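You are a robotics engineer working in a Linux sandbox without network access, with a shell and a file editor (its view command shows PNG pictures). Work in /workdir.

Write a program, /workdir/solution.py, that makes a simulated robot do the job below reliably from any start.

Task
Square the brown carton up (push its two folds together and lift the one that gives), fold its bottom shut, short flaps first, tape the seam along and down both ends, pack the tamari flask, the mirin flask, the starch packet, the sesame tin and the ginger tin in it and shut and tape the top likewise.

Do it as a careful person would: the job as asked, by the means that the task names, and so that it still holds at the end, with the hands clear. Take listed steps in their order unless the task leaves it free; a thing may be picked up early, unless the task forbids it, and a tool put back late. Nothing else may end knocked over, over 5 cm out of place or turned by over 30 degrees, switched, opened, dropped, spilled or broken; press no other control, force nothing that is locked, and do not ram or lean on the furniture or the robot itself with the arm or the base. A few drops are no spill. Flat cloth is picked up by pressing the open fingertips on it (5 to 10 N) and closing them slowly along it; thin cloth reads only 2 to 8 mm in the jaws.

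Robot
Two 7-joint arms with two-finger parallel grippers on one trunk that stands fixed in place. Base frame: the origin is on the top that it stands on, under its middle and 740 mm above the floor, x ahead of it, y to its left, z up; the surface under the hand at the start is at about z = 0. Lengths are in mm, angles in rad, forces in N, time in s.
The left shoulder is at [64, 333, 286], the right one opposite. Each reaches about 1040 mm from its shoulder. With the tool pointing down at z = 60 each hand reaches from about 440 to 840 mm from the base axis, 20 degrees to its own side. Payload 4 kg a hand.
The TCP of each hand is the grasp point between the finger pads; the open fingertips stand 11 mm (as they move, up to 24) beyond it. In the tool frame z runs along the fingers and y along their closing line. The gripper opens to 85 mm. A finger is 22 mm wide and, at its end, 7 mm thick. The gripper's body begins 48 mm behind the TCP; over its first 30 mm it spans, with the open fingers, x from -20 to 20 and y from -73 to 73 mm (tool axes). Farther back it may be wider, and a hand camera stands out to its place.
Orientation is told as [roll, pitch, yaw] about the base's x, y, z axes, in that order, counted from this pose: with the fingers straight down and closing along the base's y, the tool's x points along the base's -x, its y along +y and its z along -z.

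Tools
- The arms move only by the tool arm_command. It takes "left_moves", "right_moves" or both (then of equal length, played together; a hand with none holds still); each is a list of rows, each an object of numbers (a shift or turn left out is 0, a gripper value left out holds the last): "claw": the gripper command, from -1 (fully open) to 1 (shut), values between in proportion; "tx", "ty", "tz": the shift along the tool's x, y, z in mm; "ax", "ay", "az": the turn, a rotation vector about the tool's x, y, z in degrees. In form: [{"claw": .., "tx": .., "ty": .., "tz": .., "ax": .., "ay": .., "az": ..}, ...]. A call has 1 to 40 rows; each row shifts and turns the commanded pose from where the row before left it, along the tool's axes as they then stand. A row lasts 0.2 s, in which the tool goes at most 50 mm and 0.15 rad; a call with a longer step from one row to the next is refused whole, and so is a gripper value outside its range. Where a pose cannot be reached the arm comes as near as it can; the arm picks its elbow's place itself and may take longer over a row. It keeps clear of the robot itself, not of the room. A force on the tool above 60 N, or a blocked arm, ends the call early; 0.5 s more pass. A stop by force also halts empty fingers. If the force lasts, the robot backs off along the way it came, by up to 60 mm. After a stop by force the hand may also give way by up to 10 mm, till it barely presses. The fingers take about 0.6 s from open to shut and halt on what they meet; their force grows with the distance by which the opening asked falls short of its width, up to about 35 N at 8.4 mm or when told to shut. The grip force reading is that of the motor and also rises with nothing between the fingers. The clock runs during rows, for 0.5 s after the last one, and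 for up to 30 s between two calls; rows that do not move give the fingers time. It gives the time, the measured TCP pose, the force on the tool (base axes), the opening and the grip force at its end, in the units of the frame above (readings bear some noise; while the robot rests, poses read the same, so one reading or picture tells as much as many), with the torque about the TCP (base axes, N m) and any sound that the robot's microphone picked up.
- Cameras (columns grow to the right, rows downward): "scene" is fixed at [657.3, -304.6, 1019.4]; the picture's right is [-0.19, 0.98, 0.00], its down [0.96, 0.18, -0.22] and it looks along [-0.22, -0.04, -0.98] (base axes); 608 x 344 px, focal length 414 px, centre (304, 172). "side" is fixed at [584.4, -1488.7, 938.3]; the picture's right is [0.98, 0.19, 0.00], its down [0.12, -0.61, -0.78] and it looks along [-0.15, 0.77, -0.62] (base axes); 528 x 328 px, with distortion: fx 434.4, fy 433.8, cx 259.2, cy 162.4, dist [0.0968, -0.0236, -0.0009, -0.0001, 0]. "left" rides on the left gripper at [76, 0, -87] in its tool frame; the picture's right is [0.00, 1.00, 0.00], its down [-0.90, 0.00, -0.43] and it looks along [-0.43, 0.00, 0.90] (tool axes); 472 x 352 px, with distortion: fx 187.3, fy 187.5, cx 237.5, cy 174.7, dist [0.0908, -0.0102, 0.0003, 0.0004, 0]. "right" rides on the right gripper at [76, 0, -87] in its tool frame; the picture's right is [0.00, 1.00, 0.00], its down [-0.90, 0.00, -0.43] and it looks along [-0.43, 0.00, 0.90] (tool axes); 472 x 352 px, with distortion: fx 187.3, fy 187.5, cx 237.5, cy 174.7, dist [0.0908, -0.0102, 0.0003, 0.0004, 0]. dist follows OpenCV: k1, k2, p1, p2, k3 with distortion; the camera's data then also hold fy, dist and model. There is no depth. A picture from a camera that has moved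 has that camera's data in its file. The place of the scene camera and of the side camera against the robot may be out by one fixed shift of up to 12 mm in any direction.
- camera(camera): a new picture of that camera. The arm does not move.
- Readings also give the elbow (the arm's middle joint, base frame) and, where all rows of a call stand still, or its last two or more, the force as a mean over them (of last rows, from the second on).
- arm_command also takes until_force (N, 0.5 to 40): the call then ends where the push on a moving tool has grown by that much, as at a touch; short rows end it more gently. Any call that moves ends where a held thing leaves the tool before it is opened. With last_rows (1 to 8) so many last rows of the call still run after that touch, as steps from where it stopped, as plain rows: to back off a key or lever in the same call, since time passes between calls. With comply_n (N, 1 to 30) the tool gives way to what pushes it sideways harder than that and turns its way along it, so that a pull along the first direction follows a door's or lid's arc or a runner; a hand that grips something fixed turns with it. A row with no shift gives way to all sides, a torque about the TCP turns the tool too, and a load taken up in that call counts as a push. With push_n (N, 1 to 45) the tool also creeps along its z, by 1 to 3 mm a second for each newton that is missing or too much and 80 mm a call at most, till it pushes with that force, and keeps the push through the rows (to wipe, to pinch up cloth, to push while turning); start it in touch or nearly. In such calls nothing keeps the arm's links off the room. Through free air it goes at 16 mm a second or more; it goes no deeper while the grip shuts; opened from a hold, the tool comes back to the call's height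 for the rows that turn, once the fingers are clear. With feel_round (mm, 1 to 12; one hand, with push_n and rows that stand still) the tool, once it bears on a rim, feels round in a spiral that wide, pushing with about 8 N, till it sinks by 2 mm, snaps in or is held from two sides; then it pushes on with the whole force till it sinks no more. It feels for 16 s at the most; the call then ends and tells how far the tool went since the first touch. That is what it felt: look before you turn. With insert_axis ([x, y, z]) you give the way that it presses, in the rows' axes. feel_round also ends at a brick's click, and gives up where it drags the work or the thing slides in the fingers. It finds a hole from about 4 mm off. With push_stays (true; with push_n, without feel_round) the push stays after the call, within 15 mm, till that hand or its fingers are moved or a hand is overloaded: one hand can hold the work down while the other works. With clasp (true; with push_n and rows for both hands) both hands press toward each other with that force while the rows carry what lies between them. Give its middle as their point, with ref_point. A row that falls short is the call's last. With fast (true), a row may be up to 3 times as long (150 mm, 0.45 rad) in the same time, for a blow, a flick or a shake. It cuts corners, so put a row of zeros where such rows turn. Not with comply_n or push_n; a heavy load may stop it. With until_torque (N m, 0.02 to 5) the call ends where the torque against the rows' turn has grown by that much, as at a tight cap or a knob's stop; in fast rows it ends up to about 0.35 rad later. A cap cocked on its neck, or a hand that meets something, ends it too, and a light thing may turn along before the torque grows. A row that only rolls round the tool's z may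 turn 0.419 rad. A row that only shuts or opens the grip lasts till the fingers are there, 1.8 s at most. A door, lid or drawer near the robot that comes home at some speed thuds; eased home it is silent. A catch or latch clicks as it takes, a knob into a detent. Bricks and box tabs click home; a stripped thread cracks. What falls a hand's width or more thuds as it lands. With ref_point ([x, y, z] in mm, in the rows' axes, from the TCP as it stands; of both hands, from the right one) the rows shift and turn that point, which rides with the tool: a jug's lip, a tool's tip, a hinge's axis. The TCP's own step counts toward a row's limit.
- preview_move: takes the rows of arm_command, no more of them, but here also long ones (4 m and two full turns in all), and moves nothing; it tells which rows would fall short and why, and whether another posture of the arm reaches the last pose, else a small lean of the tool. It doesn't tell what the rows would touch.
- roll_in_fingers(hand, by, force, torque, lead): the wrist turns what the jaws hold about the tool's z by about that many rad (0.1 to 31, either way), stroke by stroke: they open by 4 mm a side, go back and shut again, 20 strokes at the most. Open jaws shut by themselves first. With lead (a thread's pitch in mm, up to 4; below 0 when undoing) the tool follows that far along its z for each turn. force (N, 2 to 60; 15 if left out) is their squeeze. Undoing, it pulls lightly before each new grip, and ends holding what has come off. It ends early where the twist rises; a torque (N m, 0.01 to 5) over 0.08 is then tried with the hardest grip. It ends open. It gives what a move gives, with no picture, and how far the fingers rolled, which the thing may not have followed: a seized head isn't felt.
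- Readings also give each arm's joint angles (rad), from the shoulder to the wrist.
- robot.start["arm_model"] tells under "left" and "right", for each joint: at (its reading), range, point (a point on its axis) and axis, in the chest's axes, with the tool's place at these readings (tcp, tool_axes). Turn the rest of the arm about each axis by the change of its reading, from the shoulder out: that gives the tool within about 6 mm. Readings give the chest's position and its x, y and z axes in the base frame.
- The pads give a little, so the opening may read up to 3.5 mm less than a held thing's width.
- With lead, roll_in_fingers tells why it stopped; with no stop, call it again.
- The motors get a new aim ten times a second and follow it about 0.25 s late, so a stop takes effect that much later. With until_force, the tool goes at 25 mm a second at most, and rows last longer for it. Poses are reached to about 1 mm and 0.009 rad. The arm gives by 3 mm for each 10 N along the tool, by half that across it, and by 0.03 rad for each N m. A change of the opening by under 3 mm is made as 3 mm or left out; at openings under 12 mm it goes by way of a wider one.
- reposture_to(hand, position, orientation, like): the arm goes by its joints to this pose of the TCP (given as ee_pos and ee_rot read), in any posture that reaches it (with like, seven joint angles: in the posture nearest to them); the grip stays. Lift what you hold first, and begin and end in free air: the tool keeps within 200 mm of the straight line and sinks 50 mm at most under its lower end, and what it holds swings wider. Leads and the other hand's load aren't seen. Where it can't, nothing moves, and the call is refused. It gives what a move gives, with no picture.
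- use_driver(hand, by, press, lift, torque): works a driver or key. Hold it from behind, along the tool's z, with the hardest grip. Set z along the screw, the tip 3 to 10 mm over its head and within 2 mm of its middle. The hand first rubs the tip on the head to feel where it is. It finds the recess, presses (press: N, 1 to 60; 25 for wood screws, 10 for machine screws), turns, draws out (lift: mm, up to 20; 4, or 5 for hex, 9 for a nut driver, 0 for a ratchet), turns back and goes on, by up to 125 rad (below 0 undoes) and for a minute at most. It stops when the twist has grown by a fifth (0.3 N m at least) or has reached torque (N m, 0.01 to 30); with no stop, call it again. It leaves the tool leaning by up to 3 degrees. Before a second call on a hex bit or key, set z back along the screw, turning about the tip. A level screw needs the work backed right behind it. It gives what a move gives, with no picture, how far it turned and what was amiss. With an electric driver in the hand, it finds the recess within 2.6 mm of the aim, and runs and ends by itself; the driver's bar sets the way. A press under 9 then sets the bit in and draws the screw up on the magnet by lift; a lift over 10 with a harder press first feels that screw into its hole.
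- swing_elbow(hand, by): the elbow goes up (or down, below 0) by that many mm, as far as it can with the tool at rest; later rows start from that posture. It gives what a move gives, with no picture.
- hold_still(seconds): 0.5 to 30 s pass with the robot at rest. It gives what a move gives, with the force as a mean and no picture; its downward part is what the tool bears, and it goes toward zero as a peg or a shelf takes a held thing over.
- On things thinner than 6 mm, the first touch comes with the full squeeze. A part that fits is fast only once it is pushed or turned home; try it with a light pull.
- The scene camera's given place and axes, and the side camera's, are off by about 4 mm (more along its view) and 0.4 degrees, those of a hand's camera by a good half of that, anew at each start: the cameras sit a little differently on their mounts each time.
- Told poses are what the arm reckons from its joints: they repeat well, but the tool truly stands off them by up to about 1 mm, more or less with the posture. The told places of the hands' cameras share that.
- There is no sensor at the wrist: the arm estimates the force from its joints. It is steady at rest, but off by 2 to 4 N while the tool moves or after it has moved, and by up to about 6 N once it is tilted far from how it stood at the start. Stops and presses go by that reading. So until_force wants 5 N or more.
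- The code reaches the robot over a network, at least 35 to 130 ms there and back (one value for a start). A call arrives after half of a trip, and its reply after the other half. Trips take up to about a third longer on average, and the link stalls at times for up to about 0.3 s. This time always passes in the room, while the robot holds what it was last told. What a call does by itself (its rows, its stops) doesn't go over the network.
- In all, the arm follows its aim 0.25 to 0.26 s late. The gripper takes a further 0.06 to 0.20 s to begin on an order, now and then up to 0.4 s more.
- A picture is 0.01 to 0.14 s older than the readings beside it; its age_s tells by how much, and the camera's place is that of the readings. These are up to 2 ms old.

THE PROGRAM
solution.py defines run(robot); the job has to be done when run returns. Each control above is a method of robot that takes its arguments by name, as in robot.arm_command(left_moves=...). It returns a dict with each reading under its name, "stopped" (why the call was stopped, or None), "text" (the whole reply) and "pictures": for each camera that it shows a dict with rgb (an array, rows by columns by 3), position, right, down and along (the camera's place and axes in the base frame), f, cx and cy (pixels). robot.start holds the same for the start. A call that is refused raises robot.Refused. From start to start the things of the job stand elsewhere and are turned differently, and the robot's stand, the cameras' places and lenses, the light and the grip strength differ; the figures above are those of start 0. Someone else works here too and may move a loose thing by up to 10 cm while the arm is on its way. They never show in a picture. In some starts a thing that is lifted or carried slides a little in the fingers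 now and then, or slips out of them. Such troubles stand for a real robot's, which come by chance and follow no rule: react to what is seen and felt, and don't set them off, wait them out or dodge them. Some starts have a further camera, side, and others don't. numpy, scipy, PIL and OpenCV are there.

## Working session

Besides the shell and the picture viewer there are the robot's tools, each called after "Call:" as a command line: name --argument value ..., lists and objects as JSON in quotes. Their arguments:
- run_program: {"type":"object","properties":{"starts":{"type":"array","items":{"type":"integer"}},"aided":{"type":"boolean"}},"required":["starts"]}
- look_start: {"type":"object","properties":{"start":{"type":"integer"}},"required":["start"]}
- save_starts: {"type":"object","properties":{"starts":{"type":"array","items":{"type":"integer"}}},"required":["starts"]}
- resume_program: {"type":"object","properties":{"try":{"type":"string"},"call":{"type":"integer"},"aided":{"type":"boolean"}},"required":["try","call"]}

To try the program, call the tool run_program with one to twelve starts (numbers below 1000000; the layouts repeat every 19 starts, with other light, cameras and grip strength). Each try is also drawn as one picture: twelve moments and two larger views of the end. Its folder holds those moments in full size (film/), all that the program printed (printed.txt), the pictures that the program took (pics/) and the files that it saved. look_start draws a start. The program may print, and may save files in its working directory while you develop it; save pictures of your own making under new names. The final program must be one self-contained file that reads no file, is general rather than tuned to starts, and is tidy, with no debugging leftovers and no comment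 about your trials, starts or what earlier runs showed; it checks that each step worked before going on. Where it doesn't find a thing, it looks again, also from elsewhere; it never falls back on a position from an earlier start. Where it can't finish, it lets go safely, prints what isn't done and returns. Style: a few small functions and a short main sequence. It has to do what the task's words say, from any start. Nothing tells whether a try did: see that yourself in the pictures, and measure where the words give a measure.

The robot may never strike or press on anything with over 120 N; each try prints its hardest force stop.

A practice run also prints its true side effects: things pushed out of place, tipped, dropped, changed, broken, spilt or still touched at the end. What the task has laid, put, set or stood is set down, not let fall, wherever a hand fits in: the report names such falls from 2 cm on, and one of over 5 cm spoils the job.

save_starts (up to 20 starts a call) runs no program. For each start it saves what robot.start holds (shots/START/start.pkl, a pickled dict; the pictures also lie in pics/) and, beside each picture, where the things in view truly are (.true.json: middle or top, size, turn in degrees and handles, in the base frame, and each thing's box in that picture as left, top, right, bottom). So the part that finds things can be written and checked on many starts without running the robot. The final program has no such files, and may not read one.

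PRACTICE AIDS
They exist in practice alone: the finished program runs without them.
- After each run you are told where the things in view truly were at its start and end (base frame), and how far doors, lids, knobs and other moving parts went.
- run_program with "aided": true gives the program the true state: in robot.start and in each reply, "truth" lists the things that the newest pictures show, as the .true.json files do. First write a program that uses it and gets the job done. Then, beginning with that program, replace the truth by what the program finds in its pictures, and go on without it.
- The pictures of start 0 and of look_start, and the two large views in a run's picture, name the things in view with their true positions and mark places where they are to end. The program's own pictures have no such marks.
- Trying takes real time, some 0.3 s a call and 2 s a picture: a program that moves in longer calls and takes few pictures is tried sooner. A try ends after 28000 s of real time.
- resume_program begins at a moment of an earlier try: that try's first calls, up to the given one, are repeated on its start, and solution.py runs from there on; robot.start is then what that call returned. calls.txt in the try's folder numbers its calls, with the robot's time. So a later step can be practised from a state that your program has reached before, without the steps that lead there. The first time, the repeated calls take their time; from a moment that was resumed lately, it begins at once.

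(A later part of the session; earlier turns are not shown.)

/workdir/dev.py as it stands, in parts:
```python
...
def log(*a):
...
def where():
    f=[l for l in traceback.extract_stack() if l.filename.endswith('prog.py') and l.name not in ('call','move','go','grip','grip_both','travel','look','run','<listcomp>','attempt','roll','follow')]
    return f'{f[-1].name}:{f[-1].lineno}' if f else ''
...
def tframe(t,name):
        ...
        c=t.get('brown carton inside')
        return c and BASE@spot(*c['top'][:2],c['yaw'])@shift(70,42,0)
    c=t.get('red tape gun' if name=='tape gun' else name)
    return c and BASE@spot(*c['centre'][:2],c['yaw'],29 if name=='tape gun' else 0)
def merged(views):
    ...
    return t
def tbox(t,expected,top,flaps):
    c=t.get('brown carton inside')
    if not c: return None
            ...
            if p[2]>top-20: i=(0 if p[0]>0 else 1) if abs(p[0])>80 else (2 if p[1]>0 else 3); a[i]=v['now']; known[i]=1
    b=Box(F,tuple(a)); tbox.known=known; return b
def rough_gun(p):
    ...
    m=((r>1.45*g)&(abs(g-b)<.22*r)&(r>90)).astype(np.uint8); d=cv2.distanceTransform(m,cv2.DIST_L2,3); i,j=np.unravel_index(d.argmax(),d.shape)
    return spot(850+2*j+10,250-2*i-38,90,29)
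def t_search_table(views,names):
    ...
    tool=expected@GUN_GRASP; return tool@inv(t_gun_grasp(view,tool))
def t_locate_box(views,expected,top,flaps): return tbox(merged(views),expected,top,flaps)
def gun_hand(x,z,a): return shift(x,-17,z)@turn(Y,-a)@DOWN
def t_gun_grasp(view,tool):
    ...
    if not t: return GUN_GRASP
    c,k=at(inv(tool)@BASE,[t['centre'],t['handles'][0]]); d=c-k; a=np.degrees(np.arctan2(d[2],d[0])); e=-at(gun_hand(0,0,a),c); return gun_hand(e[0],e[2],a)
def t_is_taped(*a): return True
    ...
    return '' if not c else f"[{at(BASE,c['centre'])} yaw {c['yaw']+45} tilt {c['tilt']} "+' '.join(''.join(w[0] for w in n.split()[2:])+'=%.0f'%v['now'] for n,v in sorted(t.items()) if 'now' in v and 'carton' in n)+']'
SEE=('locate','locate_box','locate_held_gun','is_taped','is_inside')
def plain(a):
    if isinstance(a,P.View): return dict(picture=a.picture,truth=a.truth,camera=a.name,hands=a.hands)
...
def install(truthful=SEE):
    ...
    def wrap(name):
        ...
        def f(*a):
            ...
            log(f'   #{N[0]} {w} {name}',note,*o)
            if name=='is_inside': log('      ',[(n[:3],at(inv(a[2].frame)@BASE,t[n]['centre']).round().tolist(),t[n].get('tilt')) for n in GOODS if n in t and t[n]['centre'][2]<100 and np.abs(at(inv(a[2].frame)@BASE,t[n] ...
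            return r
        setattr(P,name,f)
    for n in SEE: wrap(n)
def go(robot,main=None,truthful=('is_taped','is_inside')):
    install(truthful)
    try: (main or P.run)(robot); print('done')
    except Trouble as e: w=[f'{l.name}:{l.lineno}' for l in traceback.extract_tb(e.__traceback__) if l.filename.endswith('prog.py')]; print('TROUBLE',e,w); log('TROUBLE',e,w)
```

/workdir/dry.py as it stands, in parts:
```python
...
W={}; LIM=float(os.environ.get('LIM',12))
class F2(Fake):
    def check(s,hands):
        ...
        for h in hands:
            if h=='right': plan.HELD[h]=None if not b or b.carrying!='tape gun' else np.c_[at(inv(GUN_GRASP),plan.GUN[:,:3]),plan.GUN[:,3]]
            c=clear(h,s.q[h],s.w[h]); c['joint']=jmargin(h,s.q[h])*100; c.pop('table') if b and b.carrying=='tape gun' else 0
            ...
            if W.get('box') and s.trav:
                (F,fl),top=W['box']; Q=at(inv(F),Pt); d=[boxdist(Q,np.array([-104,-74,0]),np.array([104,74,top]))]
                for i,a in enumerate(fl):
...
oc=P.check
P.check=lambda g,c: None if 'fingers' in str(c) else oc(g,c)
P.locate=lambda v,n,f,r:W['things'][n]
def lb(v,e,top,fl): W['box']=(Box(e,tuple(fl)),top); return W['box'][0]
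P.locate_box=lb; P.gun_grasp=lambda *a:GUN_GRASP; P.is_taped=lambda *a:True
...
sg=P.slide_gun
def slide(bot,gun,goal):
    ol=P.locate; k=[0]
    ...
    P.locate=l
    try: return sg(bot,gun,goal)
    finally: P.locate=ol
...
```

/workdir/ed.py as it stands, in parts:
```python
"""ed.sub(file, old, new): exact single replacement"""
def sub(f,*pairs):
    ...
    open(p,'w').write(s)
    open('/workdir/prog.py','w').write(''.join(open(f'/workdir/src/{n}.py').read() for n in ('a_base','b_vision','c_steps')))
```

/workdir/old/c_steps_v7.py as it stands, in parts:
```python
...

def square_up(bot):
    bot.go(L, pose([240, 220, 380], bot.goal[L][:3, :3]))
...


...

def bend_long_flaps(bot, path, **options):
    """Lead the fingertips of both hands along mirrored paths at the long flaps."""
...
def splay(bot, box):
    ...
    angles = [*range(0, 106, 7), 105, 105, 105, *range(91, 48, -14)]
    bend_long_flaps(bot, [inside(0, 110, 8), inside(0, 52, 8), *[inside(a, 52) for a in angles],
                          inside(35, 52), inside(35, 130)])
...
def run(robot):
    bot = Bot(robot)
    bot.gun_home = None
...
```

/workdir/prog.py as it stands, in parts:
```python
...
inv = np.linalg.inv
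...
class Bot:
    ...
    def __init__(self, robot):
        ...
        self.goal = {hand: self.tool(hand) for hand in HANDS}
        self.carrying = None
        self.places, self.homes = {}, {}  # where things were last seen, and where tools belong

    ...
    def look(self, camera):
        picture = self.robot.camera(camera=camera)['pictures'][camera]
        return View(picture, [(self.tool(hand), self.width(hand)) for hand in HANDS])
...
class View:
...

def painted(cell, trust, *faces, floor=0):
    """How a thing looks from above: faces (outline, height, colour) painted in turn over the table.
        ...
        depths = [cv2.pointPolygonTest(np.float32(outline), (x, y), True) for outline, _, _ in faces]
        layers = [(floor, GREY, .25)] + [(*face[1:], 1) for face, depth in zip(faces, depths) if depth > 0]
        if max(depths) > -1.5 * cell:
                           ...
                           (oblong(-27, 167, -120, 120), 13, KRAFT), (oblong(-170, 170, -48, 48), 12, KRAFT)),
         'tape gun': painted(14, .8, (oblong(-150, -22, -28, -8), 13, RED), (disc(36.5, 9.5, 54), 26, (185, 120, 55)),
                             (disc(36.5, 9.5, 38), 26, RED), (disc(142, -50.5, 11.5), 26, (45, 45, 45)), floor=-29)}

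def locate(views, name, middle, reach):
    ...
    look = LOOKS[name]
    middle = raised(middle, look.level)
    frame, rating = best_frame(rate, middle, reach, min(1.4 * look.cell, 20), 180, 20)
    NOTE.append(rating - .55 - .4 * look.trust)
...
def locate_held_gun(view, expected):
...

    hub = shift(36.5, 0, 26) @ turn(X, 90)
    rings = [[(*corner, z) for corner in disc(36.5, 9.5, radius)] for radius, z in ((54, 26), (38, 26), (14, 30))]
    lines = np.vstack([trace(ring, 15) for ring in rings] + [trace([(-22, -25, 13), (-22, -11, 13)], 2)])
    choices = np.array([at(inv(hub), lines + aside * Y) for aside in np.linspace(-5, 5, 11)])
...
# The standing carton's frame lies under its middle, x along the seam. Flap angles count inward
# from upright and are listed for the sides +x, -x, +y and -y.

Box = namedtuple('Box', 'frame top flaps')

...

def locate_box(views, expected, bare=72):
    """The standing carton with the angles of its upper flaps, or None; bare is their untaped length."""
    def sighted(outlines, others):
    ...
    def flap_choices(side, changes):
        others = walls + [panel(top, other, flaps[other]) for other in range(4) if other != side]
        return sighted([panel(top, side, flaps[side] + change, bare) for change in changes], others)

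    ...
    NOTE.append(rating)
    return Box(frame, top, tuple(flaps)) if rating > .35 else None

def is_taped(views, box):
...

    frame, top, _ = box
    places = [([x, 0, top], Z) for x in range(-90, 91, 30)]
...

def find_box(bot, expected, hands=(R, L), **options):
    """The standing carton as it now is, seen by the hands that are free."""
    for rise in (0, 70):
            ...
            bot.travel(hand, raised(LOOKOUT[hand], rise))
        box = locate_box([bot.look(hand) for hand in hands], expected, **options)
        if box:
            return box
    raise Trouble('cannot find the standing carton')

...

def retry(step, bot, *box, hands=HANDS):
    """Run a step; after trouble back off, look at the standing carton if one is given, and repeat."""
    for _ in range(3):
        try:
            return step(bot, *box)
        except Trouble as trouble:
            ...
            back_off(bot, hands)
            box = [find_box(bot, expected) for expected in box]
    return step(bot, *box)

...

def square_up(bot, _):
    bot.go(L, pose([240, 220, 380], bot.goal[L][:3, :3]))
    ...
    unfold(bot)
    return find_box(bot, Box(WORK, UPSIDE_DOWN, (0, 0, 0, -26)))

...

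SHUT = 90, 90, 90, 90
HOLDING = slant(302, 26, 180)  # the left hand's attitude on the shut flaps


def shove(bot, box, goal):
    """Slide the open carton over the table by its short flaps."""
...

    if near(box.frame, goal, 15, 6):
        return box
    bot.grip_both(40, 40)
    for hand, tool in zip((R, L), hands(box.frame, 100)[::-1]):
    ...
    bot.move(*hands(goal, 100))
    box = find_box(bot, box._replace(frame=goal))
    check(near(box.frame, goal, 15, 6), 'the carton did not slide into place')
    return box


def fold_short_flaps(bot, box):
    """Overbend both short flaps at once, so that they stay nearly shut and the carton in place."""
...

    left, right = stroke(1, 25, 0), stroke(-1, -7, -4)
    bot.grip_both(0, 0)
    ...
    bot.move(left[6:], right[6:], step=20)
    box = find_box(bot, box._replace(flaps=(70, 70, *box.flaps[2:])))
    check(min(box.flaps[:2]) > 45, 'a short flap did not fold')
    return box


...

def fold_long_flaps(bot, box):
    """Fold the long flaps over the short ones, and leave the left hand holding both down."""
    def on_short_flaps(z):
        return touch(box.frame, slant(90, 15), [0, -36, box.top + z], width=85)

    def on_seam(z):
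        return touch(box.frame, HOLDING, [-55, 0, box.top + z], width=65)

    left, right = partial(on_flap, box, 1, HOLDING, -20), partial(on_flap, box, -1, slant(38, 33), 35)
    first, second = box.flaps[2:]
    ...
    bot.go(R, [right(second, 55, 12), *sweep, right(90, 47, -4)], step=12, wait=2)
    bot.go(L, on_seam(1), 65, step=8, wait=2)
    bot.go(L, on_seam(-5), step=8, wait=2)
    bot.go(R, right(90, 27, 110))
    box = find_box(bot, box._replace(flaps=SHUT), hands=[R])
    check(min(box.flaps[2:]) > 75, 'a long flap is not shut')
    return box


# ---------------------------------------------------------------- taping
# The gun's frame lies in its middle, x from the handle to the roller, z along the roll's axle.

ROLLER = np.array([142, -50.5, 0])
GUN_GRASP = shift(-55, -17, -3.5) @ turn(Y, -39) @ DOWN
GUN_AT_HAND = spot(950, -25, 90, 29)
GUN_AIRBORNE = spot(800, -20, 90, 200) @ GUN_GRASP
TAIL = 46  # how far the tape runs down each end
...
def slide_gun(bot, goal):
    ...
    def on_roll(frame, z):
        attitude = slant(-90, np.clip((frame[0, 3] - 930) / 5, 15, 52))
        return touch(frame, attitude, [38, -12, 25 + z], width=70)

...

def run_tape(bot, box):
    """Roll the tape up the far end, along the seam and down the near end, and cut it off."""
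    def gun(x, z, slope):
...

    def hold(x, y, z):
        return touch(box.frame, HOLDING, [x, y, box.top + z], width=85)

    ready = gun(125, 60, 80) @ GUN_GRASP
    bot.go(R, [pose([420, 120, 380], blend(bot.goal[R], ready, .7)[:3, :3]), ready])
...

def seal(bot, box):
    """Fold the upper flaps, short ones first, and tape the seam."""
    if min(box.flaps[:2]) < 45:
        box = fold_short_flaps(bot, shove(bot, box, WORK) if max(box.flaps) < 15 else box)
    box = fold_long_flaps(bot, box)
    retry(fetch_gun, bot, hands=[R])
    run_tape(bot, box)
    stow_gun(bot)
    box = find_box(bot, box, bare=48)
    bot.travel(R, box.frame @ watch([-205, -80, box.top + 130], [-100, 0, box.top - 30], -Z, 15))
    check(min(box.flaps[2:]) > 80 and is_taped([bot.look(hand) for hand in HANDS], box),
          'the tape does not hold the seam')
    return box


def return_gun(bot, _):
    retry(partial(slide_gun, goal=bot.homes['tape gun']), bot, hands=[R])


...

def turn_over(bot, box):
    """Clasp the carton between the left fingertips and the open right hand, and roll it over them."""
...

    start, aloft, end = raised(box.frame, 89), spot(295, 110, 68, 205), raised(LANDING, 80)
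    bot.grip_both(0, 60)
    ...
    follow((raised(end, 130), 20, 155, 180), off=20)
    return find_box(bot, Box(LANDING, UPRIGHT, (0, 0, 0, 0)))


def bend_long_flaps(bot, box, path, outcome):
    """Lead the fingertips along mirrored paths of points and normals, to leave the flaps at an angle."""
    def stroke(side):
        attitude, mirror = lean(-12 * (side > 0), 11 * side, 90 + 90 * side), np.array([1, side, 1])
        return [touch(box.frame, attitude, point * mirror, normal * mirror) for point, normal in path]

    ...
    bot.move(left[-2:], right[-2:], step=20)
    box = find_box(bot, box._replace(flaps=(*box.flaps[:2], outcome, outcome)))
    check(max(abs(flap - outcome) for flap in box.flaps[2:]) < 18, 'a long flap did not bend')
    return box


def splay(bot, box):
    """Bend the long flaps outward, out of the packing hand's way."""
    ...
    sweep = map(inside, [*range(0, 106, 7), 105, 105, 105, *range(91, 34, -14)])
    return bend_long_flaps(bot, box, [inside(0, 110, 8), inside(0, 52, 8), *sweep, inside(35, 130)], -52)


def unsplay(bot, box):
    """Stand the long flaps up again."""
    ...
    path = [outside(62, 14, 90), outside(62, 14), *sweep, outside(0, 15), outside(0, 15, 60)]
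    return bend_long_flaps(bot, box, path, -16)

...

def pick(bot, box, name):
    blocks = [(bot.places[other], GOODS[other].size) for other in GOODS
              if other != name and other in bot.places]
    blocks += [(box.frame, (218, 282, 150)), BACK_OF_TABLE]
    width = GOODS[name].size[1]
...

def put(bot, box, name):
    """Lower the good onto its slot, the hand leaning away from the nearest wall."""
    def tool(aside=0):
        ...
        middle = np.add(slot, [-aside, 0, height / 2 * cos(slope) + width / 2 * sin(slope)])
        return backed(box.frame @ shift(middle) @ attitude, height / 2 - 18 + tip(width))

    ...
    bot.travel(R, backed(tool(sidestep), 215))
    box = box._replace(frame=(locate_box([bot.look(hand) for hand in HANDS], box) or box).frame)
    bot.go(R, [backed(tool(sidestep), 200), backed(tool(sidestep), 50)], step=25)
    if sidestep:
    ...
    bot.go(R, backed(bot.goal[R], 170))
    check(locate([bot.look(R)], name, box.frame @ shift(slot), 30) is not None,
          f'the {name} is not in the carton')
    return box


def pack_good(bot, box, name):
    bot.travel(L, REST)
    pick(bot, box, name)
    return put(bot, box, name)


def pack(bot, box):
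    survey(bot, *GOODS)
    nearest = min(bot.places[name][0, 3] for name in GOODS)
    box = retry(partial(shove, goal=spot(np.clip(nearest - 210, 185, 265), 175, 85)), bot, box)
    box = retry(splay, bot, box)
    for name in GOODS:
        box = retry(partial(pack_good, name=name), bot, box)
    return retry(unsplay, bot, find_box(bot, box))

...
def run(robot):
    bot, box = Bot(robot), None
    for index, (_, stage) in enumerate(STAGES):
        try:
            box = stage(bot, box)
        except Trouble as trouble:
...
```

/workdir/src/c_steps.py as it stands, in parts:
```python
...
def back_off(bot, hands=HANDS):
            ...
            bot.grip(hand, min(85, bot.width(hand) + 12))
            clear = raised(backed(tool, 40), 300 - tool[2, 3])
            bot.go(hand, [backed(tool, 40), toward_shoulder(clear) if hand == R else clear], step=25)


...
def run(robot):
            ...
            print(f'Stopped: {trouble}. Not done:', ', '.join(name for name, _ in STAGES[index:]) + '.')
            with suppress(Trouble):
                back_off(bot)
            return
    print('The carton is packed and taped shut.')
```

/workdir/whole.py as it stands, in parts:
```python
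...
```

```bash
cd /workdir && python - <<'E'
from ed import sub
sub('b_vision','''    middle = raised(middle, look.level)
''','','def painted(cell, trust, *faces, floor=0):','def painted(cell, trust, *faces):','[(floor, GREY, .25)]','[(0, GREY, .25)]',
'''(oblong(-150, -22, -28, -8), 13, RED), (disc(36.5, 9.5, 54), 26, (185, 120, 55)),
                             (disc(36.5, 9.5, 38), 26, RED), (disc(142, -50.5, 11.5), 26, (45, 45, 45)), floor=-29)}''','''(oblong(-150, -22, -28, -8), 42, RED), (disc(36.5, 9.5, 54), 55, (185, 120, 55)),
                             (disc(36.5, 9.5, 38), 55, RED), (disc(142, -50.5, 11.5), 55, (45, 45, 45)))}''',
'hub = shift(36.5, 0, 26)','hub = shift(36.5, 0, 55)','((54, 26), (38, 26), (14, 30))','((54, 55), (38, 55), (14, 59))','[(-22, -25, 13), (-22, -11, 13)]','[(-22, -25, 42), (-22, -11, 42)]',
"Box = namedtuple('Box', 'frame top flaps')","Box = namedtuple('Box', 'frame top flaps bare', defaults=[72])",
'''# from upright and are listed for the sides +x, -x, +y and -y.''','''# from upright and are listed for the sides +x, -x, +y and -y; bare is a flap's length without tape.''',
'''def locate_box(views, expected, bare=72):
    """The standing carton with the angles of its upper flaps, or None; bare is their untaped length."""''','''def locate_box(views, expected):
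    """The standing carton with the angles of its upper flaps, or None."""''',
'flaps[side] + change, bare)','flaps[side] + change, expected.bare)','Box(frame, top, tuple(flaps))','expected._replace(frame=frame, flaps=tuple(flaps))',
'frame, top, _ = box','frame, top = box.frame, box.top')
sub('a_base','''        self.carrying = None
        self.places''','''        self.carrying = self.box = None
        self.places''')
sub('c_steps','''def find_box(bot, expected, hands=(R, L), **options):
    """The standing carton as it now is, seen by the hands that are free."""''','''def find_box(bot, hands=(R, L), **expected):
    """Look at the standing carton, expecting these changes, with the hands that are free."""''',
'''        box = locate_box([bot.look(hand) for hand in hands], expected, **options)
        if box:
            return box
''','''        box = locate_box([bot.look(hand) for hand in hands], bot.box._replace(**expected))
        if box:
            bot.box = box
            return box
''','''def retry(step, bot, *box, hands=HANDS):
    """Run a step; after trouble back off, look at the standing carton if one is given, and repeat."""
    for _ in range(3):
        try:
            return step(bot, *box)''','''def retry(step, bot, *arguments, hands=HANDS):
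    """Run a step; after trouble back its hands off, look at the standing carton and repeat it."""
    for _ in range(3):
        try:
            return step(bot, *arguments)''','''            box = [find_box(bot, expected) for expected in box]
    return step(bot, *box)''','''            if hands == HANDS:
                find_box(bot)
    return step(bot, *arguments)''',
'def square_up(bot, _):','def square_up(bot):','''    return find_box(bot, Box(WORK, UPSIDE_DOWN, (0, 0, 0, -26)))''','''    bot.box = Box(WORK, UPSIDE_DOWN, (0, 0, 0, -26))
    find_box(bot)''',
'def shove(bot, box, goal):','def shove(bot, goal):','''    if near(box.frame, goal, 15, 6):
        return box
''','''    box = bot.box
    if near(box.frame, goal, 15, 6):
        return
''','''    box = find_box(bot, box._replace(frame=goal))
    check(near(box.frame, goal, 15, 6), 'the carton did not slide into place')
    return box
''','''    check(near(find_box(bot, frame=goal).frame, goal, 15, 6), 'the carton did not slide into place')
''','def fold_short_flaps(bot, box):','def fold_short_flaps(bot):','''    left, right = stroke(1, 25, 0)''','''    box = bot.box
    left, right = stroke(1, 25, 0)''','''    box = find_box(bot, box._replace(flaps=(70, 70, *box.flaps[2:])))
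    check(min(box.flaps[:2]) > 45, 'a short flap did not fold')
    return box
''','''    check(min(find_box(bot, flaps=(70, 70, *box.flaps[2:])).flaps[:2]) > 45, 'a short flap did not fold')
''','''def fold_long_flaps(bot, box):
    """Fold the long flaps over the short ones, and leave the left hand holding both down."""
    def on_short_flaps(z):
        return touch(box.frame, slant(90, 15), [0, -36, box.top + z], width=85)

    def on_seam(z):
        return touch(box.frame, HOLDING, [-55, 0, box.top + z], width=65)

    left, right''','''def on_seam(box, x, y, z, width=85):
    return touch(box.frame, HOLDING, [x, y, box.top + z], width=width)


def fold_long_flaps(bot):
    """Fold the long flaps over the short ones, and leave the left hand holding both down."""
    def on_short_flaps(z):
        return touch(box.frame, slant(90, 15), [0, -36, box.top + (z if first < 30 else 100)], width=85)

    box = bot.box
    left, right''','''    bot.go(L, on_seam(1), 65, step=8, wait=2)
    bot.go(L, on_seam(-5), step=8, wait=2)
''','''    for z in (1, -5):
        bot.go(L, on_seam(box, -55, 0, z, 65), 65, step=8, wait=2)
''','''    box = find_box(bot, box._replace(flaps=SHUT), hands=[R])
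    check(min(box.flaps[2:]) > 75, 'a long flap is not shut')
    return box
''','''    check(min(find_box(bot, [R], flaps=(90,) * 4).flaps[2:]) > 75, 'a long flap is not shut')
''','SHUT = 90, 90, 90, 90\n','',
'''lies in its middle, x from''','''lies under its middle, x from''','[142, -50.5, 0]','[142, -50.5, 29]','shift(-55, -17, -3.5)','shift(-55, -17, 25.5)','spot(950, -25, 90, 29)','spot(950, -25, 90)','spot(800, -20, 90, 200)','spot(800, -20, 90, 171)','[38, -12, 25 + z]','[38, -12, 54 + z]',
'def run_tape(bot, box):','def run_tape(bot):','''    def hold(x, y, z):
        return touch(box.frame, HOLDING, [x, y, box.top + z], width=85)

''','''    box, hold = bot.box, partial(on_seam, bot.box)
''','''def seal(bot, box):
    """Fold the upper flaps, short ones first, and tape the seam."""
    if min(box.flaps[:2]) < 45:
        box = fold_short_flaps(bot, shove(bot, box, WORK) if max(box.flaps) < 15 else box)
    box = fold_long_flaps(bot, box)
''','''def seal(bot):
    """Fold the upper flaps, short ones first, and tape the seam."""
    if max(bot.box.flaps) < 15:
        shove(bot, WORK)
    if min(bot.box.flaps[:2]) < 45:
        fold_short_flaps(bot)
    fold_long_flaps(bot)
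''','    run_tape(bot, box)\n','    run_tape(bot)\n','find_box(bot, box, bare=48)','find_box(bot, bare=48)','''the seam')
    return box


def return_gun(bot, _):
    retry(partial(slide_gun, goal=bot.homes['tape gun']), bot, hands=[R])
''','''the seam')


def return_gun(bot):
    retry(slide_gun, bot, bot.homes['tape gun'], hands=[R])
''','def turn_over(bot, box):','def turn_over(bot):','raised(box.frame, 89)','raised(bot.box.frame, 89)','''    return find_box(bot, Box(LANDING, UPRIGHT, (0, 0, 0, 0)))''','''    bot.box = Box(LANDING, UPRIGHT, (0, 0, 0, 0))
    find_box(bot)''','def bend_long_flaps(bot, box, path, outcome):','def bend_long_flaps(bot, path, outcome):','[touch(box.frame, attitude, point * mirror','[touch(bot.box.frame, attitude, point * mirror',
'''    box = find_box(bot, box._replace(flaps=(*box.flaps[:2], outcome, outcome)))
    check(max(abs(flap - outcome) for flap in box.flaps[2:]) < 18, 'a long flap did not bend')
    return box
''','''    box = find_box(bot, flaps=(*bot.box.flaps[:2], outcome, outcome))
    check(max(abs(flap - outcome) for flap in box.flaps[2:]) < 18, 'a long flap did not bend')
''','def splay(bot, box):','def splay(bot):','return bend_long_flaps(bot, box, [inside','bend_long_flaps(bot, [inside','def unsplay(bot, box):','def unsplay(bot):','return bend_long_flaps(bot, box, path','bend_long_flaps(bot, path',
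'def pick(bot, box, name):','def pick(bot, name):','[(box.frame, (218','[(bot.box.frame, (218','def put(bot, box, name):','def put(bot, name):','return backed(box.frame @ shift(middle)','return backed(bot.box.frame @ shift(middle)',
'''    box = box._replace(frame=(locate_box([bot.look(hand) for hand in HANDS], box) or box).frame)
''','''    seen = locate_box([bot.look(hand) for hand in HANDS], bot.box)
    bot.box = bot.box._replace(frame=(seen or bot.box).frame)
''','name, box.frame @ shift(slot), 30)','name, bot.box.frame @ shift(slot), 30)','''is not in the carton')
    return box
''','''is not in the carton')
''','''def pack_good(bot, box, name):
    bot.travel(L, REST)
    pick(bot, box, name)
    return put(bot, box, name)''','''def pack_good(bot, name):
    bot.travel(L, REST)
    pick(bot, name)
    put(bot, name)''','def pack(bot, box):','def pack(bot):','''    box = retry(partial(shove, goal=spot(np.clip(nearest - 210, 185, 265), 175, 85)), bot, box)
    box = retry(splay, bot, box)
    for name in GOODS:
        box = retry(partial(pack_good, name=name), bot, box)
    return retry(unsplay, bot, find_box(bot, box))''','''    retry(shove, bot, spot(np.clip(nearest - 210, 185, 265), 175, 85))
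    retry(splay, bot)
    for name in GOODS:
        retry(pack_good, bot, name)
    find_box(bot)
    retry(unsplay, bot)''','bot, box = Bot(robot), None','bot = Bot(robot)','box = stage(bot, box)','stage(bot)')
import re
s=open('dev.py').read()
s=s.replace("c['yaw'],29 if name=='tape gun' else 0)","c['yaw'])").replace("def tbox(t,expected,top,flaps):\n","def tbox(t,box):\n    expected,top,flaps=box[:3]\n").replace("b=Box(F,tuple(a))","b=box._replace(frame=F,flaps=tuple(a))")
s=s.replace("def t_locate_box(views,expected,top,flaps): return tbox(merged(views),expected,top,flaps)","def t_locate_box(views,expected): return tbox(merged(views),expected)").replace("250-2*i-38,90,29)","250-2*i-38,90)")
s=s.replace("return gun_hand(e[0],e[2],a)","return gun_hand(e[0],e[2]+29,a)").replace("'is_taped','is_inside')\ndef plain","'is_taped')\ndef plain").replace("truthful=('is_taped','is_inside')","truthful=()")
s=s.replace("            if name=='is_inside': log('      ',[(n[:3],at(inv(a[2].frame)@BASE,t[n]['centre']).round().tolist(),t[n].get('tilt')) for n in GOODS if n in t and t[n]['centre'][2]<100 and np.abs(at(inv(a[2].frame)@BASE,t[n]['centre'])).max()<110])",
"            if w.startswith('put') and name=='locate': F=BOT[0].box.frame; log('      ',[(n[:3],at(inv(F)@BASE,t[n]['centre']).round().tolist(),t[n].get('tilt')) for n in GOODS if n in t and np.abs(at(inv(F)@BASE,t[n]['centre'])).max()<110])")
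s=s.replace("'attempt',","'feel','close_on_flap',")
s=s.replace("    for n in SEE: wrap(n)","    for n in SEE: wrap(n)\n    def chk(good,complaint):\n        if not good: log('TROUBLE',where(),complaint); raise Trouble(complaint)\n    P.check=chk")
open('dev.py','w').write(s)
s=open('dry.py').read()
s=s.replace("at(inv(GUN_GRASP),plan.GUN[:,:3])","at(inv(GUN_GRASP),plan.GUN[:,:3]+29*Z)").replace("(F,fl),top=W['box']","F,top,fl,_=W['box']").replace("def lb(v,e,top,fl): W['box']=(Box(e,tuple(fl)),top); return W['box'][0]","def lb(v,e): W['box']=e; return e")
s=s.replace("P.locate=lambda v,n,f,r:W['things'][n]","P.locate=lambda v,n,f,r:W['things'].pop(n) if r==30 else W['things'][n]")
s=s.replace("def slide(bot,gun,goal):","def slide(bot,goal):").replace("sg(bot,gun,goal)","sg(bot,goal)")
open('dry.py','w').write(s)
E
python -m pyflakes prog.py 2>/dev/null; LIM=5 timeout 550 python dry.py 0 6 9 11 2>&1 | cut -c1-170
```

```text
== layout 0 gun [1002.   -4.   90.]
Trying again: the flap slid off the finger.
Stopped: out of reach. Not done: squaring the carton up, shutting and taping its bottom, turning it over, packing it, shutting and taping its top, putting the tape gun ba
   17 back_off:636 r.joint 4 [-0.06, 1.52, 0.65, 0.32, 0.07, 2.01, -0.65]; r.leaflet -0
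   t 34 calls 18
== layout 6 gun [974.  42.  90.]
Trying again: the flap slid off the finger.
Trying again: the flap slid off the finger.
Trying again: the flap slid off the finger.
Stopped: the flap slid off the finger. Not done: squaring the carton up, shutting and taping its bottom, turning it over, packing it, shutting and taping its top, putting
   t 92 calls 57
== layout 9 gun [966. -58.  90.]
Trying again: the flap slid off the finger.
Trying again: the flap slid off the finger.
Trying again: the flap slid off the finger.
Stopped: the flap slid off the finger. Not done: squaring the carton up, shutting and taping its bottom, turning it over, packing it, shutting and taping its top, putting
   15 raise_flap:700 r.leaflet -9
   16 back_off:634 r.leaflet -9
   17 back_off:636 r.leaflet -28
   t 93 calls 57
== layout 11 gun [1158.  -34.   90.]
Trying again: the flap slid off the finger.
Trying again: the flap slid off the finger.
Trying again: the flap slid off the finger.
Stopped: the flap slid off the finger. Not done: squaring the carton up, shutting and taping its bottom, turning it over, packing it, shutting and taping its top, putting
   t 92 calls 57
```

```bash
cd /workdir && python - <<'E'
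from ed import sub
sub('c_steps','''            clear = raised(backed(tool, 40), 300 - tool[2, 3])
            bot.go(hand, [backed(tool, 40), toward_shoulder(clear) if hand == R else clear], step=25)
''','''            with suppress(Trouble):
                bot.go(hand, [backed(tool, 25), raised(backed(tool, 25), 150)], step=25)
''')
s=open('dry.py').read()
s=s.replace("if 'fingers' in str(c)","if 'finger' in str(c)")
open('dry.py','w').write(s)
E
LIM=5 timeout 570 python dry.py 0 6 9 11 2>&1 | cut -c1-170
```

```text
== layout 0 gun [1002.   -4.   90.]
The carton is packed and taped shut.
   17 raise_flap:704 r.joint 4 [-0.08, 1.47, 0.44, 0.36, 0.27, 2.0, -0.68]
   60 fold_long_flaps:845 r.arms -3
   84 run_tape:951 r.joint 4 [0.44, 0.55, -0.07, 1.08, -0.67, 2.0, -0.78]
   95 run_tape:965 r.joint 4 [-1.17, 0.45, -0.96, 1.78, -0.23, 2.0, 0.16]
   216 bend_long_flaps:1043 l.cups 1
   t 682 calls 294
== layout 6 gun [974.  42.  90.]
The carton is packed and taped shut.
   76 fetch_gun:909 r.leaflet 3
   94 stow_gun:930 r.leaflet -3
   t 661 calls 284
== layout 9 gun [966. -58.  90.]
The carton is packed and taped shut.
   15 raise_flap:700 r.leaflet -9
   17 raise_flap:704 r.leaflet -7
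   135 bend_long_flaps:1043 l.cups -10
   t 660 calls 284
== layout 11 gun [1158.  -34.   90.]
The carton is packed and taped shut.
   t 682 calls 294
```

```bash
cd /workdir && sed -n '845p;1043p' prog.py; grep -n "FIXED" -A8 plan.py | head -30; python - <<'E'
import util,dev,cv2
from prog import *
ims=[]
for k in range(19):
    t=util.truth(k); n=min(dev.tframe(t,g)[0,3] for g in GOODS); print(k,round(n),dev.xyy(dev.tframe(t,'carton')).round(),end='; ')
for k in (0,9,6,2,5,13):
    st=util.start(k); im=util.rect(st['pictures']['scene'],inv(BASE),-100,1250,-260,440,res=2.2,z=0); 
    for v in (190,): cv2.line(im,(0,int((440-v)/2.2)),(2000,int((440-v)/2.2)),(0,255,0),1)
    for u in (0,100,200): cv2.line(im,(int((u+100)/2.2),0),(int((u+100)/2.2),999),(0,255,0),1)
    cv2.putText(im,str(k),(5,20),0,.7,(0,255,0),2); ims.append(im)
cv2.imwrite('v/a.png',np.vstack([np.hstack(ims[:3]),np.hstack(ims[3:])]))
E
```

```text
    bot.go(R, [on_short_flaps(18), on_short_flaps(100)], 85, step=20)
    bot.move(left[1:-2], right[1:-2], step=12, wait=5)
45:FIXED={'wall':([-900,425,-100],[2000,900,2000]),'leaflet':([440,200,0],[1100,430,140]),'leaflet2':([440,260,0],[1100,430,270]),'cups':([-150,110,0],[60,230,110]),'goods':([370,-230,0],[750,170,42])}
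46-MAST=np.array(seg(np.array([0,0,30.]),np.array([0,0,130.]),60,3)+seg(np.array([0,0,130.]),np.array([-100,0,800.]),30,14))
47-COL={h:np.array(seg(SH[h]*[1,1,0],SH[h],48,6)) for h in HANDS}
48-def bb(A,B): return (np.linalg.norm(A[:,None,:3]-B[None,:,:3],axis=2)-A[:,None,3]-B[None,:,3]).min()
49-def clear(h,q,w=0,extra=None):
50-    L,H=balls(h,q,w); A=np.vstack([L,H]) if extra is None else np.vstack([L,H,extra]); P=tab(A[:,:3]); o={}
51:    for n,(lo,hi) in FIXED.items(): o[n]=(boxdist(P,np.array(lo),np.array(hi))-A[:,3]).min()
52-    big=(A[:,3]>13)&(P[:,1]>-270-A[:,3])
53-    o['table']=(A[big,2]-A[big,3]).min()
54-    o['mast']=bb(A,MAST); o['col']=bb(A[9:],COL[h]); o['self']=bb(A[len(L):],L[:8]); o['ocol']=bb(A,COL['left' if h=='right' else 'right'])
55-    return o
56-def best(h,T,w=0,q0=None,sw=np.radians([0,15,-15,30,-30,50,-50,70,-70]),skip=(),flips=(1,-1)):
57-    out=[]
58-    for s in sw:
59-        for f in flips:
--
131:        for T,lo,hi in [(TABLE,*v) for v in FIXED.values()]+[(TABLE,(-900,-250,-20),(2000,425,0))]+list(boxes):
132-            C=tab(at(T,[[(lo,hi)[i>>a&1][a] for a in range(3)] for i in range(8)]))
133-            for i in range(8):
134-                for a in range(3):
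135-                    if not i>>a&1: cv2.line(im,px(C[i]),px(C[i|1<<a]),(0,140,0),1)
136-        out.append(im)
137-    return np.hstack(out)
138-def glide(b,h,T,w=0,q=None):
139-    """follow the tool path of a straight joint move"""
0 429 [774.  19. -12.]; 1 496 [782. -92.  15.]; 2 513 [ 900. -150.    4.]; 3 431 [723. -66.  -8.]; 4 424 [ 775. -104.  -28.]; 5 446 [775. -85.   0.]; 6 431 [733.  10.  86.]; 7 503 [775. -85.   0.]; 8 571 [ 900. -104.   15.]; 9 392 [707.  30.   6.]; 10 517 [906. -97.  19.]; 11 520 [875. -84.   0.]; 12 424 [ 818. -119.    6.]; 13 429 [793. -96.   8.]; 14 472 [775. -85.   0.]; 15 549 [884. -48.  11.]; 16 418 [ 794. -123.  -14.]; 17 498 [824. -80.  -3.]; 18 419 [ 811. -127.   -7.]; 
```

View /workdir/v/a.png

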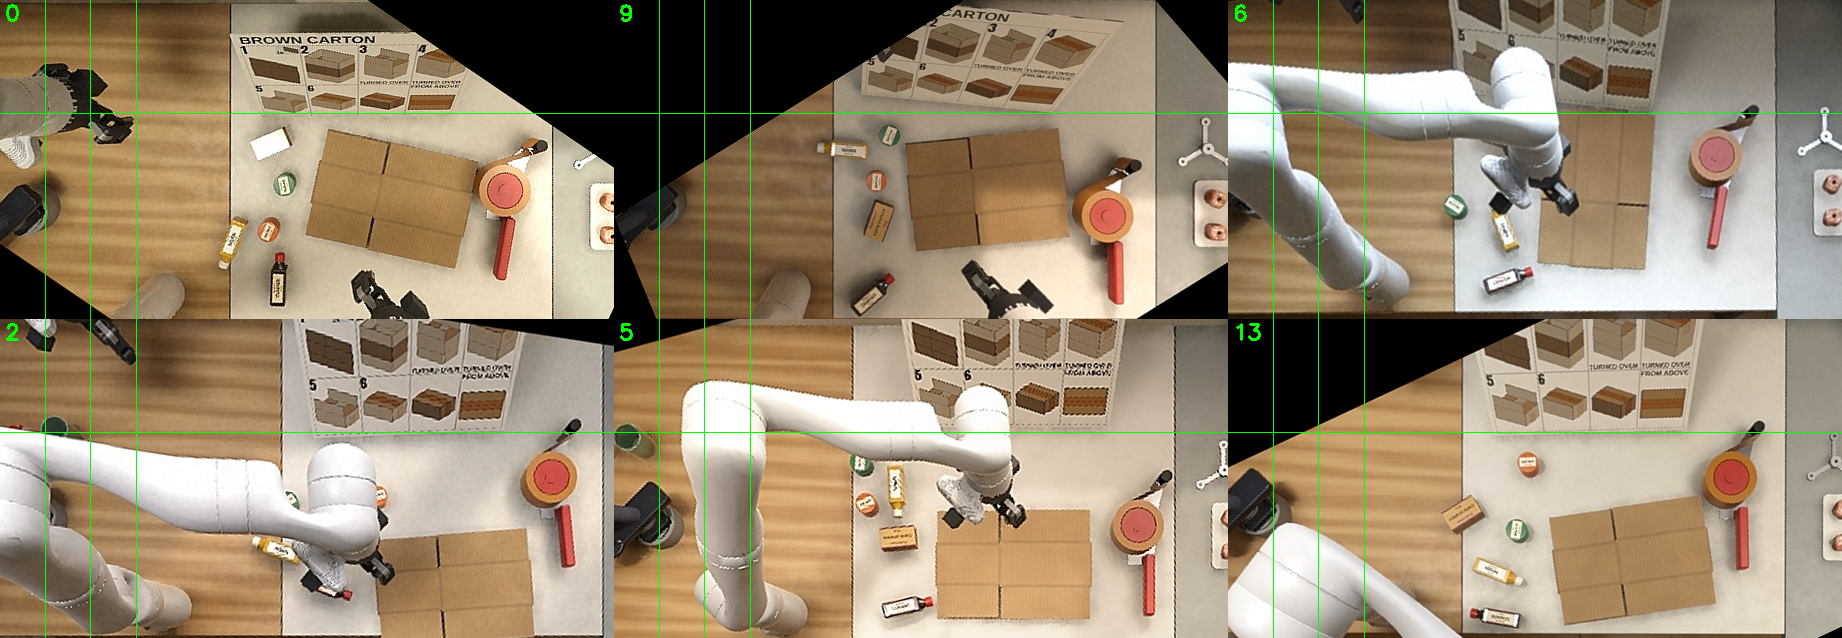

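```bash
cd /workdir && cat > solution.py <<'E'
import sys; sys.path.insert(0,'/workdir')
import dev
def run(robot):
    dev.go(robot)
E
cp solution.py whole.py; cp prog.py old/prog_067.py
```

```text
(no output)
```

Call:
run_program --starts '[114,115,116,118,120,122,123,124,127,129,130,132]' --aided true

```text
start 114: the program ran to its end; ended at 987 s after 388 calls; force stops 0; side effects: none; picture: runs/067_start114/film.png
truly, at the start (base frame, mm): brown carton middle [523.0, -475.0, 2.0], turned -57.0 degrees; tamari flask middle [268.0, -482.0, 17.0], turned 43.0 degrees; brown carton inside top [488.0, -498.0, 74.0], turned -57.0 degrees; mirin flask middle [250.0, -356.0, 17.0], turned -156.0 degrees; starch packet middle [463.0, -264.0, 18.0], turned 158.0 degrees; sesame tin middle [423.0, -347.0, 19.0], turned 56.0 degrees; ginger tin middle [330.0, -392.0, 20.0], turned -159.0 degrees; brown carton back bottom flap middle [528.0, -638.0, 11.0], turned to 0.0 degrees (shut 90.0, open 0.0); brown carton front bottom flap middle [453.0, -520.0, 2.0], turned to 0.0 degrees (shut 90.0, open 0.0); brown carton left bottom flap middle [440.0, -493.0, 8.0], turned to 0.0 degrees (shut 90.0, open 0.0); brown carton right bottom flap middle [548.0, -661.0, 4.0], turned to -0.0 degrees (shut 90.0, open 0.0); brown carton back wall middle [599.0, -592.0, 11.0], turned to 178.0 degrees (shut 90.0, open 0.0); brown carton left wall middle [507.0, -449.0, 8.0], turned to 2.0 degrees (shut 90.0, open 0.0); brown carton right wall middle [615.0, -618.0, 4.0], turned to 2.0 degrees (shut 90.0, open 0.0); brown carton back top flap middle [669.0, -547.0, 11.0], turned to 0.0 degrees (shut 90.0, open 0.0); brown carton left top flap middle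 [574.0, -406.0, 8.0], turned to 0.0 degrees (shut 90.0, open 0.0)
truly, at the end (base frame, mm): brown carton middle [210.0, -58.0, 50.0], turned 73.0 degrees; tamari flask middle [310.0, -3.0, 24.0], turned 164.0 degrees; mirin flask middle [291.0, -55.0, 23.0], turned -16.0 degrees; starch packet middle [272.0, -144.0, 25.0], turned -16.0 degrees; sesame tin middle [236.0, -84.0, 25.0], turned 136.0 degrees; ginger tin middle [316.0, -103.0, 26.0], turned -45.0 degrees; brown carton back top flap middle [315.0, -85.0, 98.0], turned to 90.3 degrees (shut 90.0, open 0.0); brown carton left top flap middle [259.0, -140.0, 94.0], turned to 90.0 degrees (shut 90.0, open 0.0); brown carton front top flap middle [244.0, -68.0, 98.0], turned to 90.3 degrees (shut 90.0, open 0.0); brown carton right top flap middle [300.0, -14.0, 94.0], turned to 90.0 degrees (shut 90.0, open 0.0); brown carton back wall middle [349.0, -95.0, 50.0], turned to 92.0 degrees (shut 90.0, open 0.0); brown carton left wall middle [250.0, -174.0, 50.0], turned to 88.0 degrees (shut 90.0, open 0.0); brown carton right wall middle [309.0, 21.0, 50.0], turned to 88.0 degrees (shut 90.0, open 0.0); brown carton left bottom flap middle [259.0, -140.0, 5.0], turned to 89.7 degrees (shut 90.0, open 0.0); brown carton back bottom flap middle [315.0, -85.0, 2.0], turned to 90.0 degrees (shut 90.0, open 0.0); brown carton front bottom flap middle [244.0, -68.0, 2.0], turned to 90.0 degrees (shut 90.0, open 0.0)
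truly, parts that move: brown carton back bottom flap turns from 90 (shut) to 0 (open) degrees: 0 at the start, -60.1 to 90.3 on the way, 90 at the end; brown carton front bottom flap turns from 90 (shut) to 0 (open) degrees: 0 at the start, -4.7 to 91 on the way, 90 at the end; brown carton left bottom flap turns from 90 (shut) to 0 (open) degrees: 0 at the start, 0 to 132.4 on the way, 89.7 at the end; brown carton right bottom flap turns from 90 (shut) to 0 (open) degrees: -0 at the start, -0 to 129.5 on the way, 89.7 at the end; brown carton back wall turns from 90 (shut) to 0 (open) degrees: 178 at the start, 46.9 to 178 on the way, 92 at the end; brown carton left wall turns from 90 (shut) to 0 (open) degrees: 2 at the start, 2 to 133.1 on the way, 88 at the end; brown carton right wall turns from 90 (shut) to 0 (open) degrees: 2 at the start, 2 to 133.1 on the way, 88 at the end; brown carton back top flap turns from 90 (shut) to 0 (open) degrees: 0 at the start, -55.4 to 90.3 on the way, 90.3 at the end
Trying again: the tape does not hold the seam.
Trying again: a move was refused: it found no way there; nothing moved.
Trying again: a move was refused: it found no way there; nothing moved.
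Stopped: a move was refused: it found no way there; nothing moved. Not done: shutting and taping its top, putting the tape gun back.
done

start 115: the program ran to its end; ended at 1187 s after 503 calls; force stops 0; side effects: none; picture: runs/067_start115/film.png
truly, at the start (base frame, mm): tamari flask middle [279.0, -423.0, 17.0], turned 156.0 degrees; brown carton inside top [406.0, -619.0, 74.0], turned -30.0 degrees; mirin flask middle [372.0, -335.0, 17.0], turned 154.0 degrees; starch packet middle [532.0, -375.0, 18.0], turned -147.0 degrees; sesame tin middle [458.0, -278.0, 19.0], turned -152.0 degrees; ginger tin middle [243.0, -510.0, 20.0], turned 68.0 degrees; brown carton left top flap middle [442.0, -499.0, 8.0], turned to 0.0 degrees (shut 90.0, open 0.0); brown carton left wall middle [402.0, -568.0, 8.0], turned to 2.0 degrees (shut 90.0, open 0.0); brown carton front top flap middle [470.0, -511.0, 2.0], turned to 0.0 degrees (shut 90.0, open 0.0); brown carton left bottom flap middle [361.0, -636.0, 8.0], turned to 0.0 degrees (shut 90.0, open 0.0); carton leaflet middle [691.0, -279.0, 133.0], turned -49.0 degrees; brown carton front bottom flap middle [385.0, -655.0, 2.0], turned to 0.0 degrees (shut 90.0, open 0.0); brown carton back top flap middle [591.0, -582.0, 11.0], turned to 0.0 degrees (shut 90.0, open 0.0); brown carton back wall middle [548.0, -654.0, 11.0], turned to 178.0 degrees (shut 90.0, open 0.0); brown carton right wall middle [574.0, -669.0, 4.0], turned to 2.0 degrees (shut 90.0, open 0.0); brown carton back bottom flap middle [505.0, -726.0, 11.0], turned to 0.0 degrees (shut 90.0, open 0.0)
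truly, at the end (base frame, mm): brown carton middle [208.0, -57.0, 50.0], turned 74.0 degrees; tamari flask middle [307.0, 2.0, 24.0], turned -14.0 degrees; mirin flask middle [293.0, -46.0, 24.0], turned -15.0 degrees; starch packet middle [268.0, -151.0, 25.0], turned -16.0 degrees; sesame tin middle [243.0, -76.0, 24.0], turned -77.0 degrees; ginger tin middle [318.0, -98.0, 25.0], turned -166.0 degrees; brown carton back top flap middle [313.0, -84.0, 98.0], turned to 90.3 degrees (shut 90.0, open 0.0); brown carton left top flap middle [259.0, -139.0, 94.0], turned to 90.0 degrees (shut 90.0, open 0.0); brown carton front top flap middle [242.0, -67.0, 98.0], turned to 90.3 degrees (shut 90.0, open 0.0); brown carton right top flap middle [296.0, -12.0, 94.0], turned to 90.0 degrees (shut 90.0, open 0.0); brown carton back wall middle [347.0, -94.0, 50.0], turned to 91.1 degrees (shut 90.0, open 0.0); brown carton left wall middle [249.0, -174.0, 50.0], turned to 88.9 degrees (shut 90.0, open 0.0); brown carton right wall middle [306.0, 22.0, 50.0], turned to 88.9 degrees (shut 90.0, open 0.0); brown carton left bottom flap middle [259.0, -139.0, 5.0], turned to 89.7 degrees (shut 90.0, open 0.0); brown carton back bottom flap middle [313.0, -84.0, 2.0], turned to 90.0 degrees (shut 90.0, open 0.0); brown carton front bottom flap middle [242.0, -67.0, 2.0], turned to 90.0 degrees (shut 90.0, open 0.0)
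truly, parts that move: brown carton left top flap turns from 90 (shut) to 0 (open) degrees: 0 at the start, -1.5 to 129.4 on the way, 90 at the end; brown carton left wall turns from 90 (shut) to 0 (open) degrees: 2 at the start, 2 to 134 on the way, 88.9 at the end; brown carton front top flap turns from 90 (shut) to 0 (open) degrees: 0 at the start, -52.3 to 90.3 on the way, 90.3 at the end; brown carton left bottom flap turns from 90 (shut) to 0 (open) degrees: 0 at the start, -2.4 to 132.5 on the way, 89.7 at the end; brown carton front bottom flap turns from 90 (shut) to 0 (open) degrees: 0 at the start, -2.8 to 90.6 on the way, 90 at the end; brown carton back top flap turns from 90 (shut) to 0 (open) degrees: 0 at the start, -54.5 to 90.3 on the way, 90.3 at the end; brown carton back wall turns from 90 (shut) to 0 (open) degrees: 178 at the start, 46 to 178 on the way, 91.1 at the end; brown carton right wall turns from 90 (shut) to 0 (open) degrees: 2 at the start, 2 to 134 on the way, 88.9 at the end
Trying again: cannot make out the carton from close by.
Trying again: cannot make out the carton from close by.
Trying again: cannot make out the carton from close by.
#129 raise_flap:700 stopped in row 3 (right hand): the held thing left the tool; the commanded pose is now the measured one
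#302 put:1117 stopped in row 13 (right hand): the force on the tool changed by as much as was asked; the commanded pose now lies on the row's line, as far along as the tool got
Trying again: the tape does not hold the seam.
Trying again: a move was refused: it found no way there; nothing moved.
Trying again: a move was refused: it found no way there; nothing moved.
Stopped: a move was refused: it found no way there; nothing moved. Not done: shutting and taping its top, putting the tape gun back.
done

start 116: the program ran to its end; ended at 280 s after 126 calls; force stops 0; side effects: none; picture: runs/067_start116/film.png
truly, at the start (base frame, mm): brown carton middle [477.0, -697.0, 2.0], turned -41.0 degrees; tamari flask middle [335.0, -547.0, 17.0], turned -66.0 degrees; brown carton inside top [450.0, -728.0, 74.0], turned -41.0 degrees; mirin flask middle [315.0, -410.0, 17.0], turned 115.0 degrees; starch packet middle [429.0, -491.0, 18.0], turned 138.0 degrees; sesame tin middle [404.0, -359.0, 19.0], turned 169.0 degrees; ginger tin middle [549.0, -486.0, 20.0], turned 151.0 degrees; brown carton left top flap middle [507.0, -616.0, 8.0], turned to 0.0 degrees (shut 90.0, open 0.0); brown carton left wall middle [455.0, -677.0, 8.0], turned to 2.0 degrees (shut 90.0, open 0.0); brown carton front top flap middle [532.0, -633.0, 2.0], turned to 0.0 degrees (shut 90.0, open 0.0); brown carton left bottom flap middle [402.0, -737.0, 8.0], turned to 0.0 degrees (shut 90.0, open 0.0); brown carton front bottom flap middle [422.0, -760.0, 2.0], turned to 0.0 degrees (shut 90.0, open 0.0); brown carton back top flap middle [638.0, -725.0, 11.0], turned to 0.0 degrees (shut 90.0, open 0.0); brown carton back wall middle [583.0, -788.0, 11.0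], turned to 178.0 degrees (shut 90.0, open 0.0); brown carton back bottom flap middle [528.0, -852.0, 11.0], turned to 0.0 degrees (shut 90.0, open 0.0); brown carton right top flap middle [658.0, -747.0, 4.0], turned to -0.0 degrees (shut 90.0, open 0.0)
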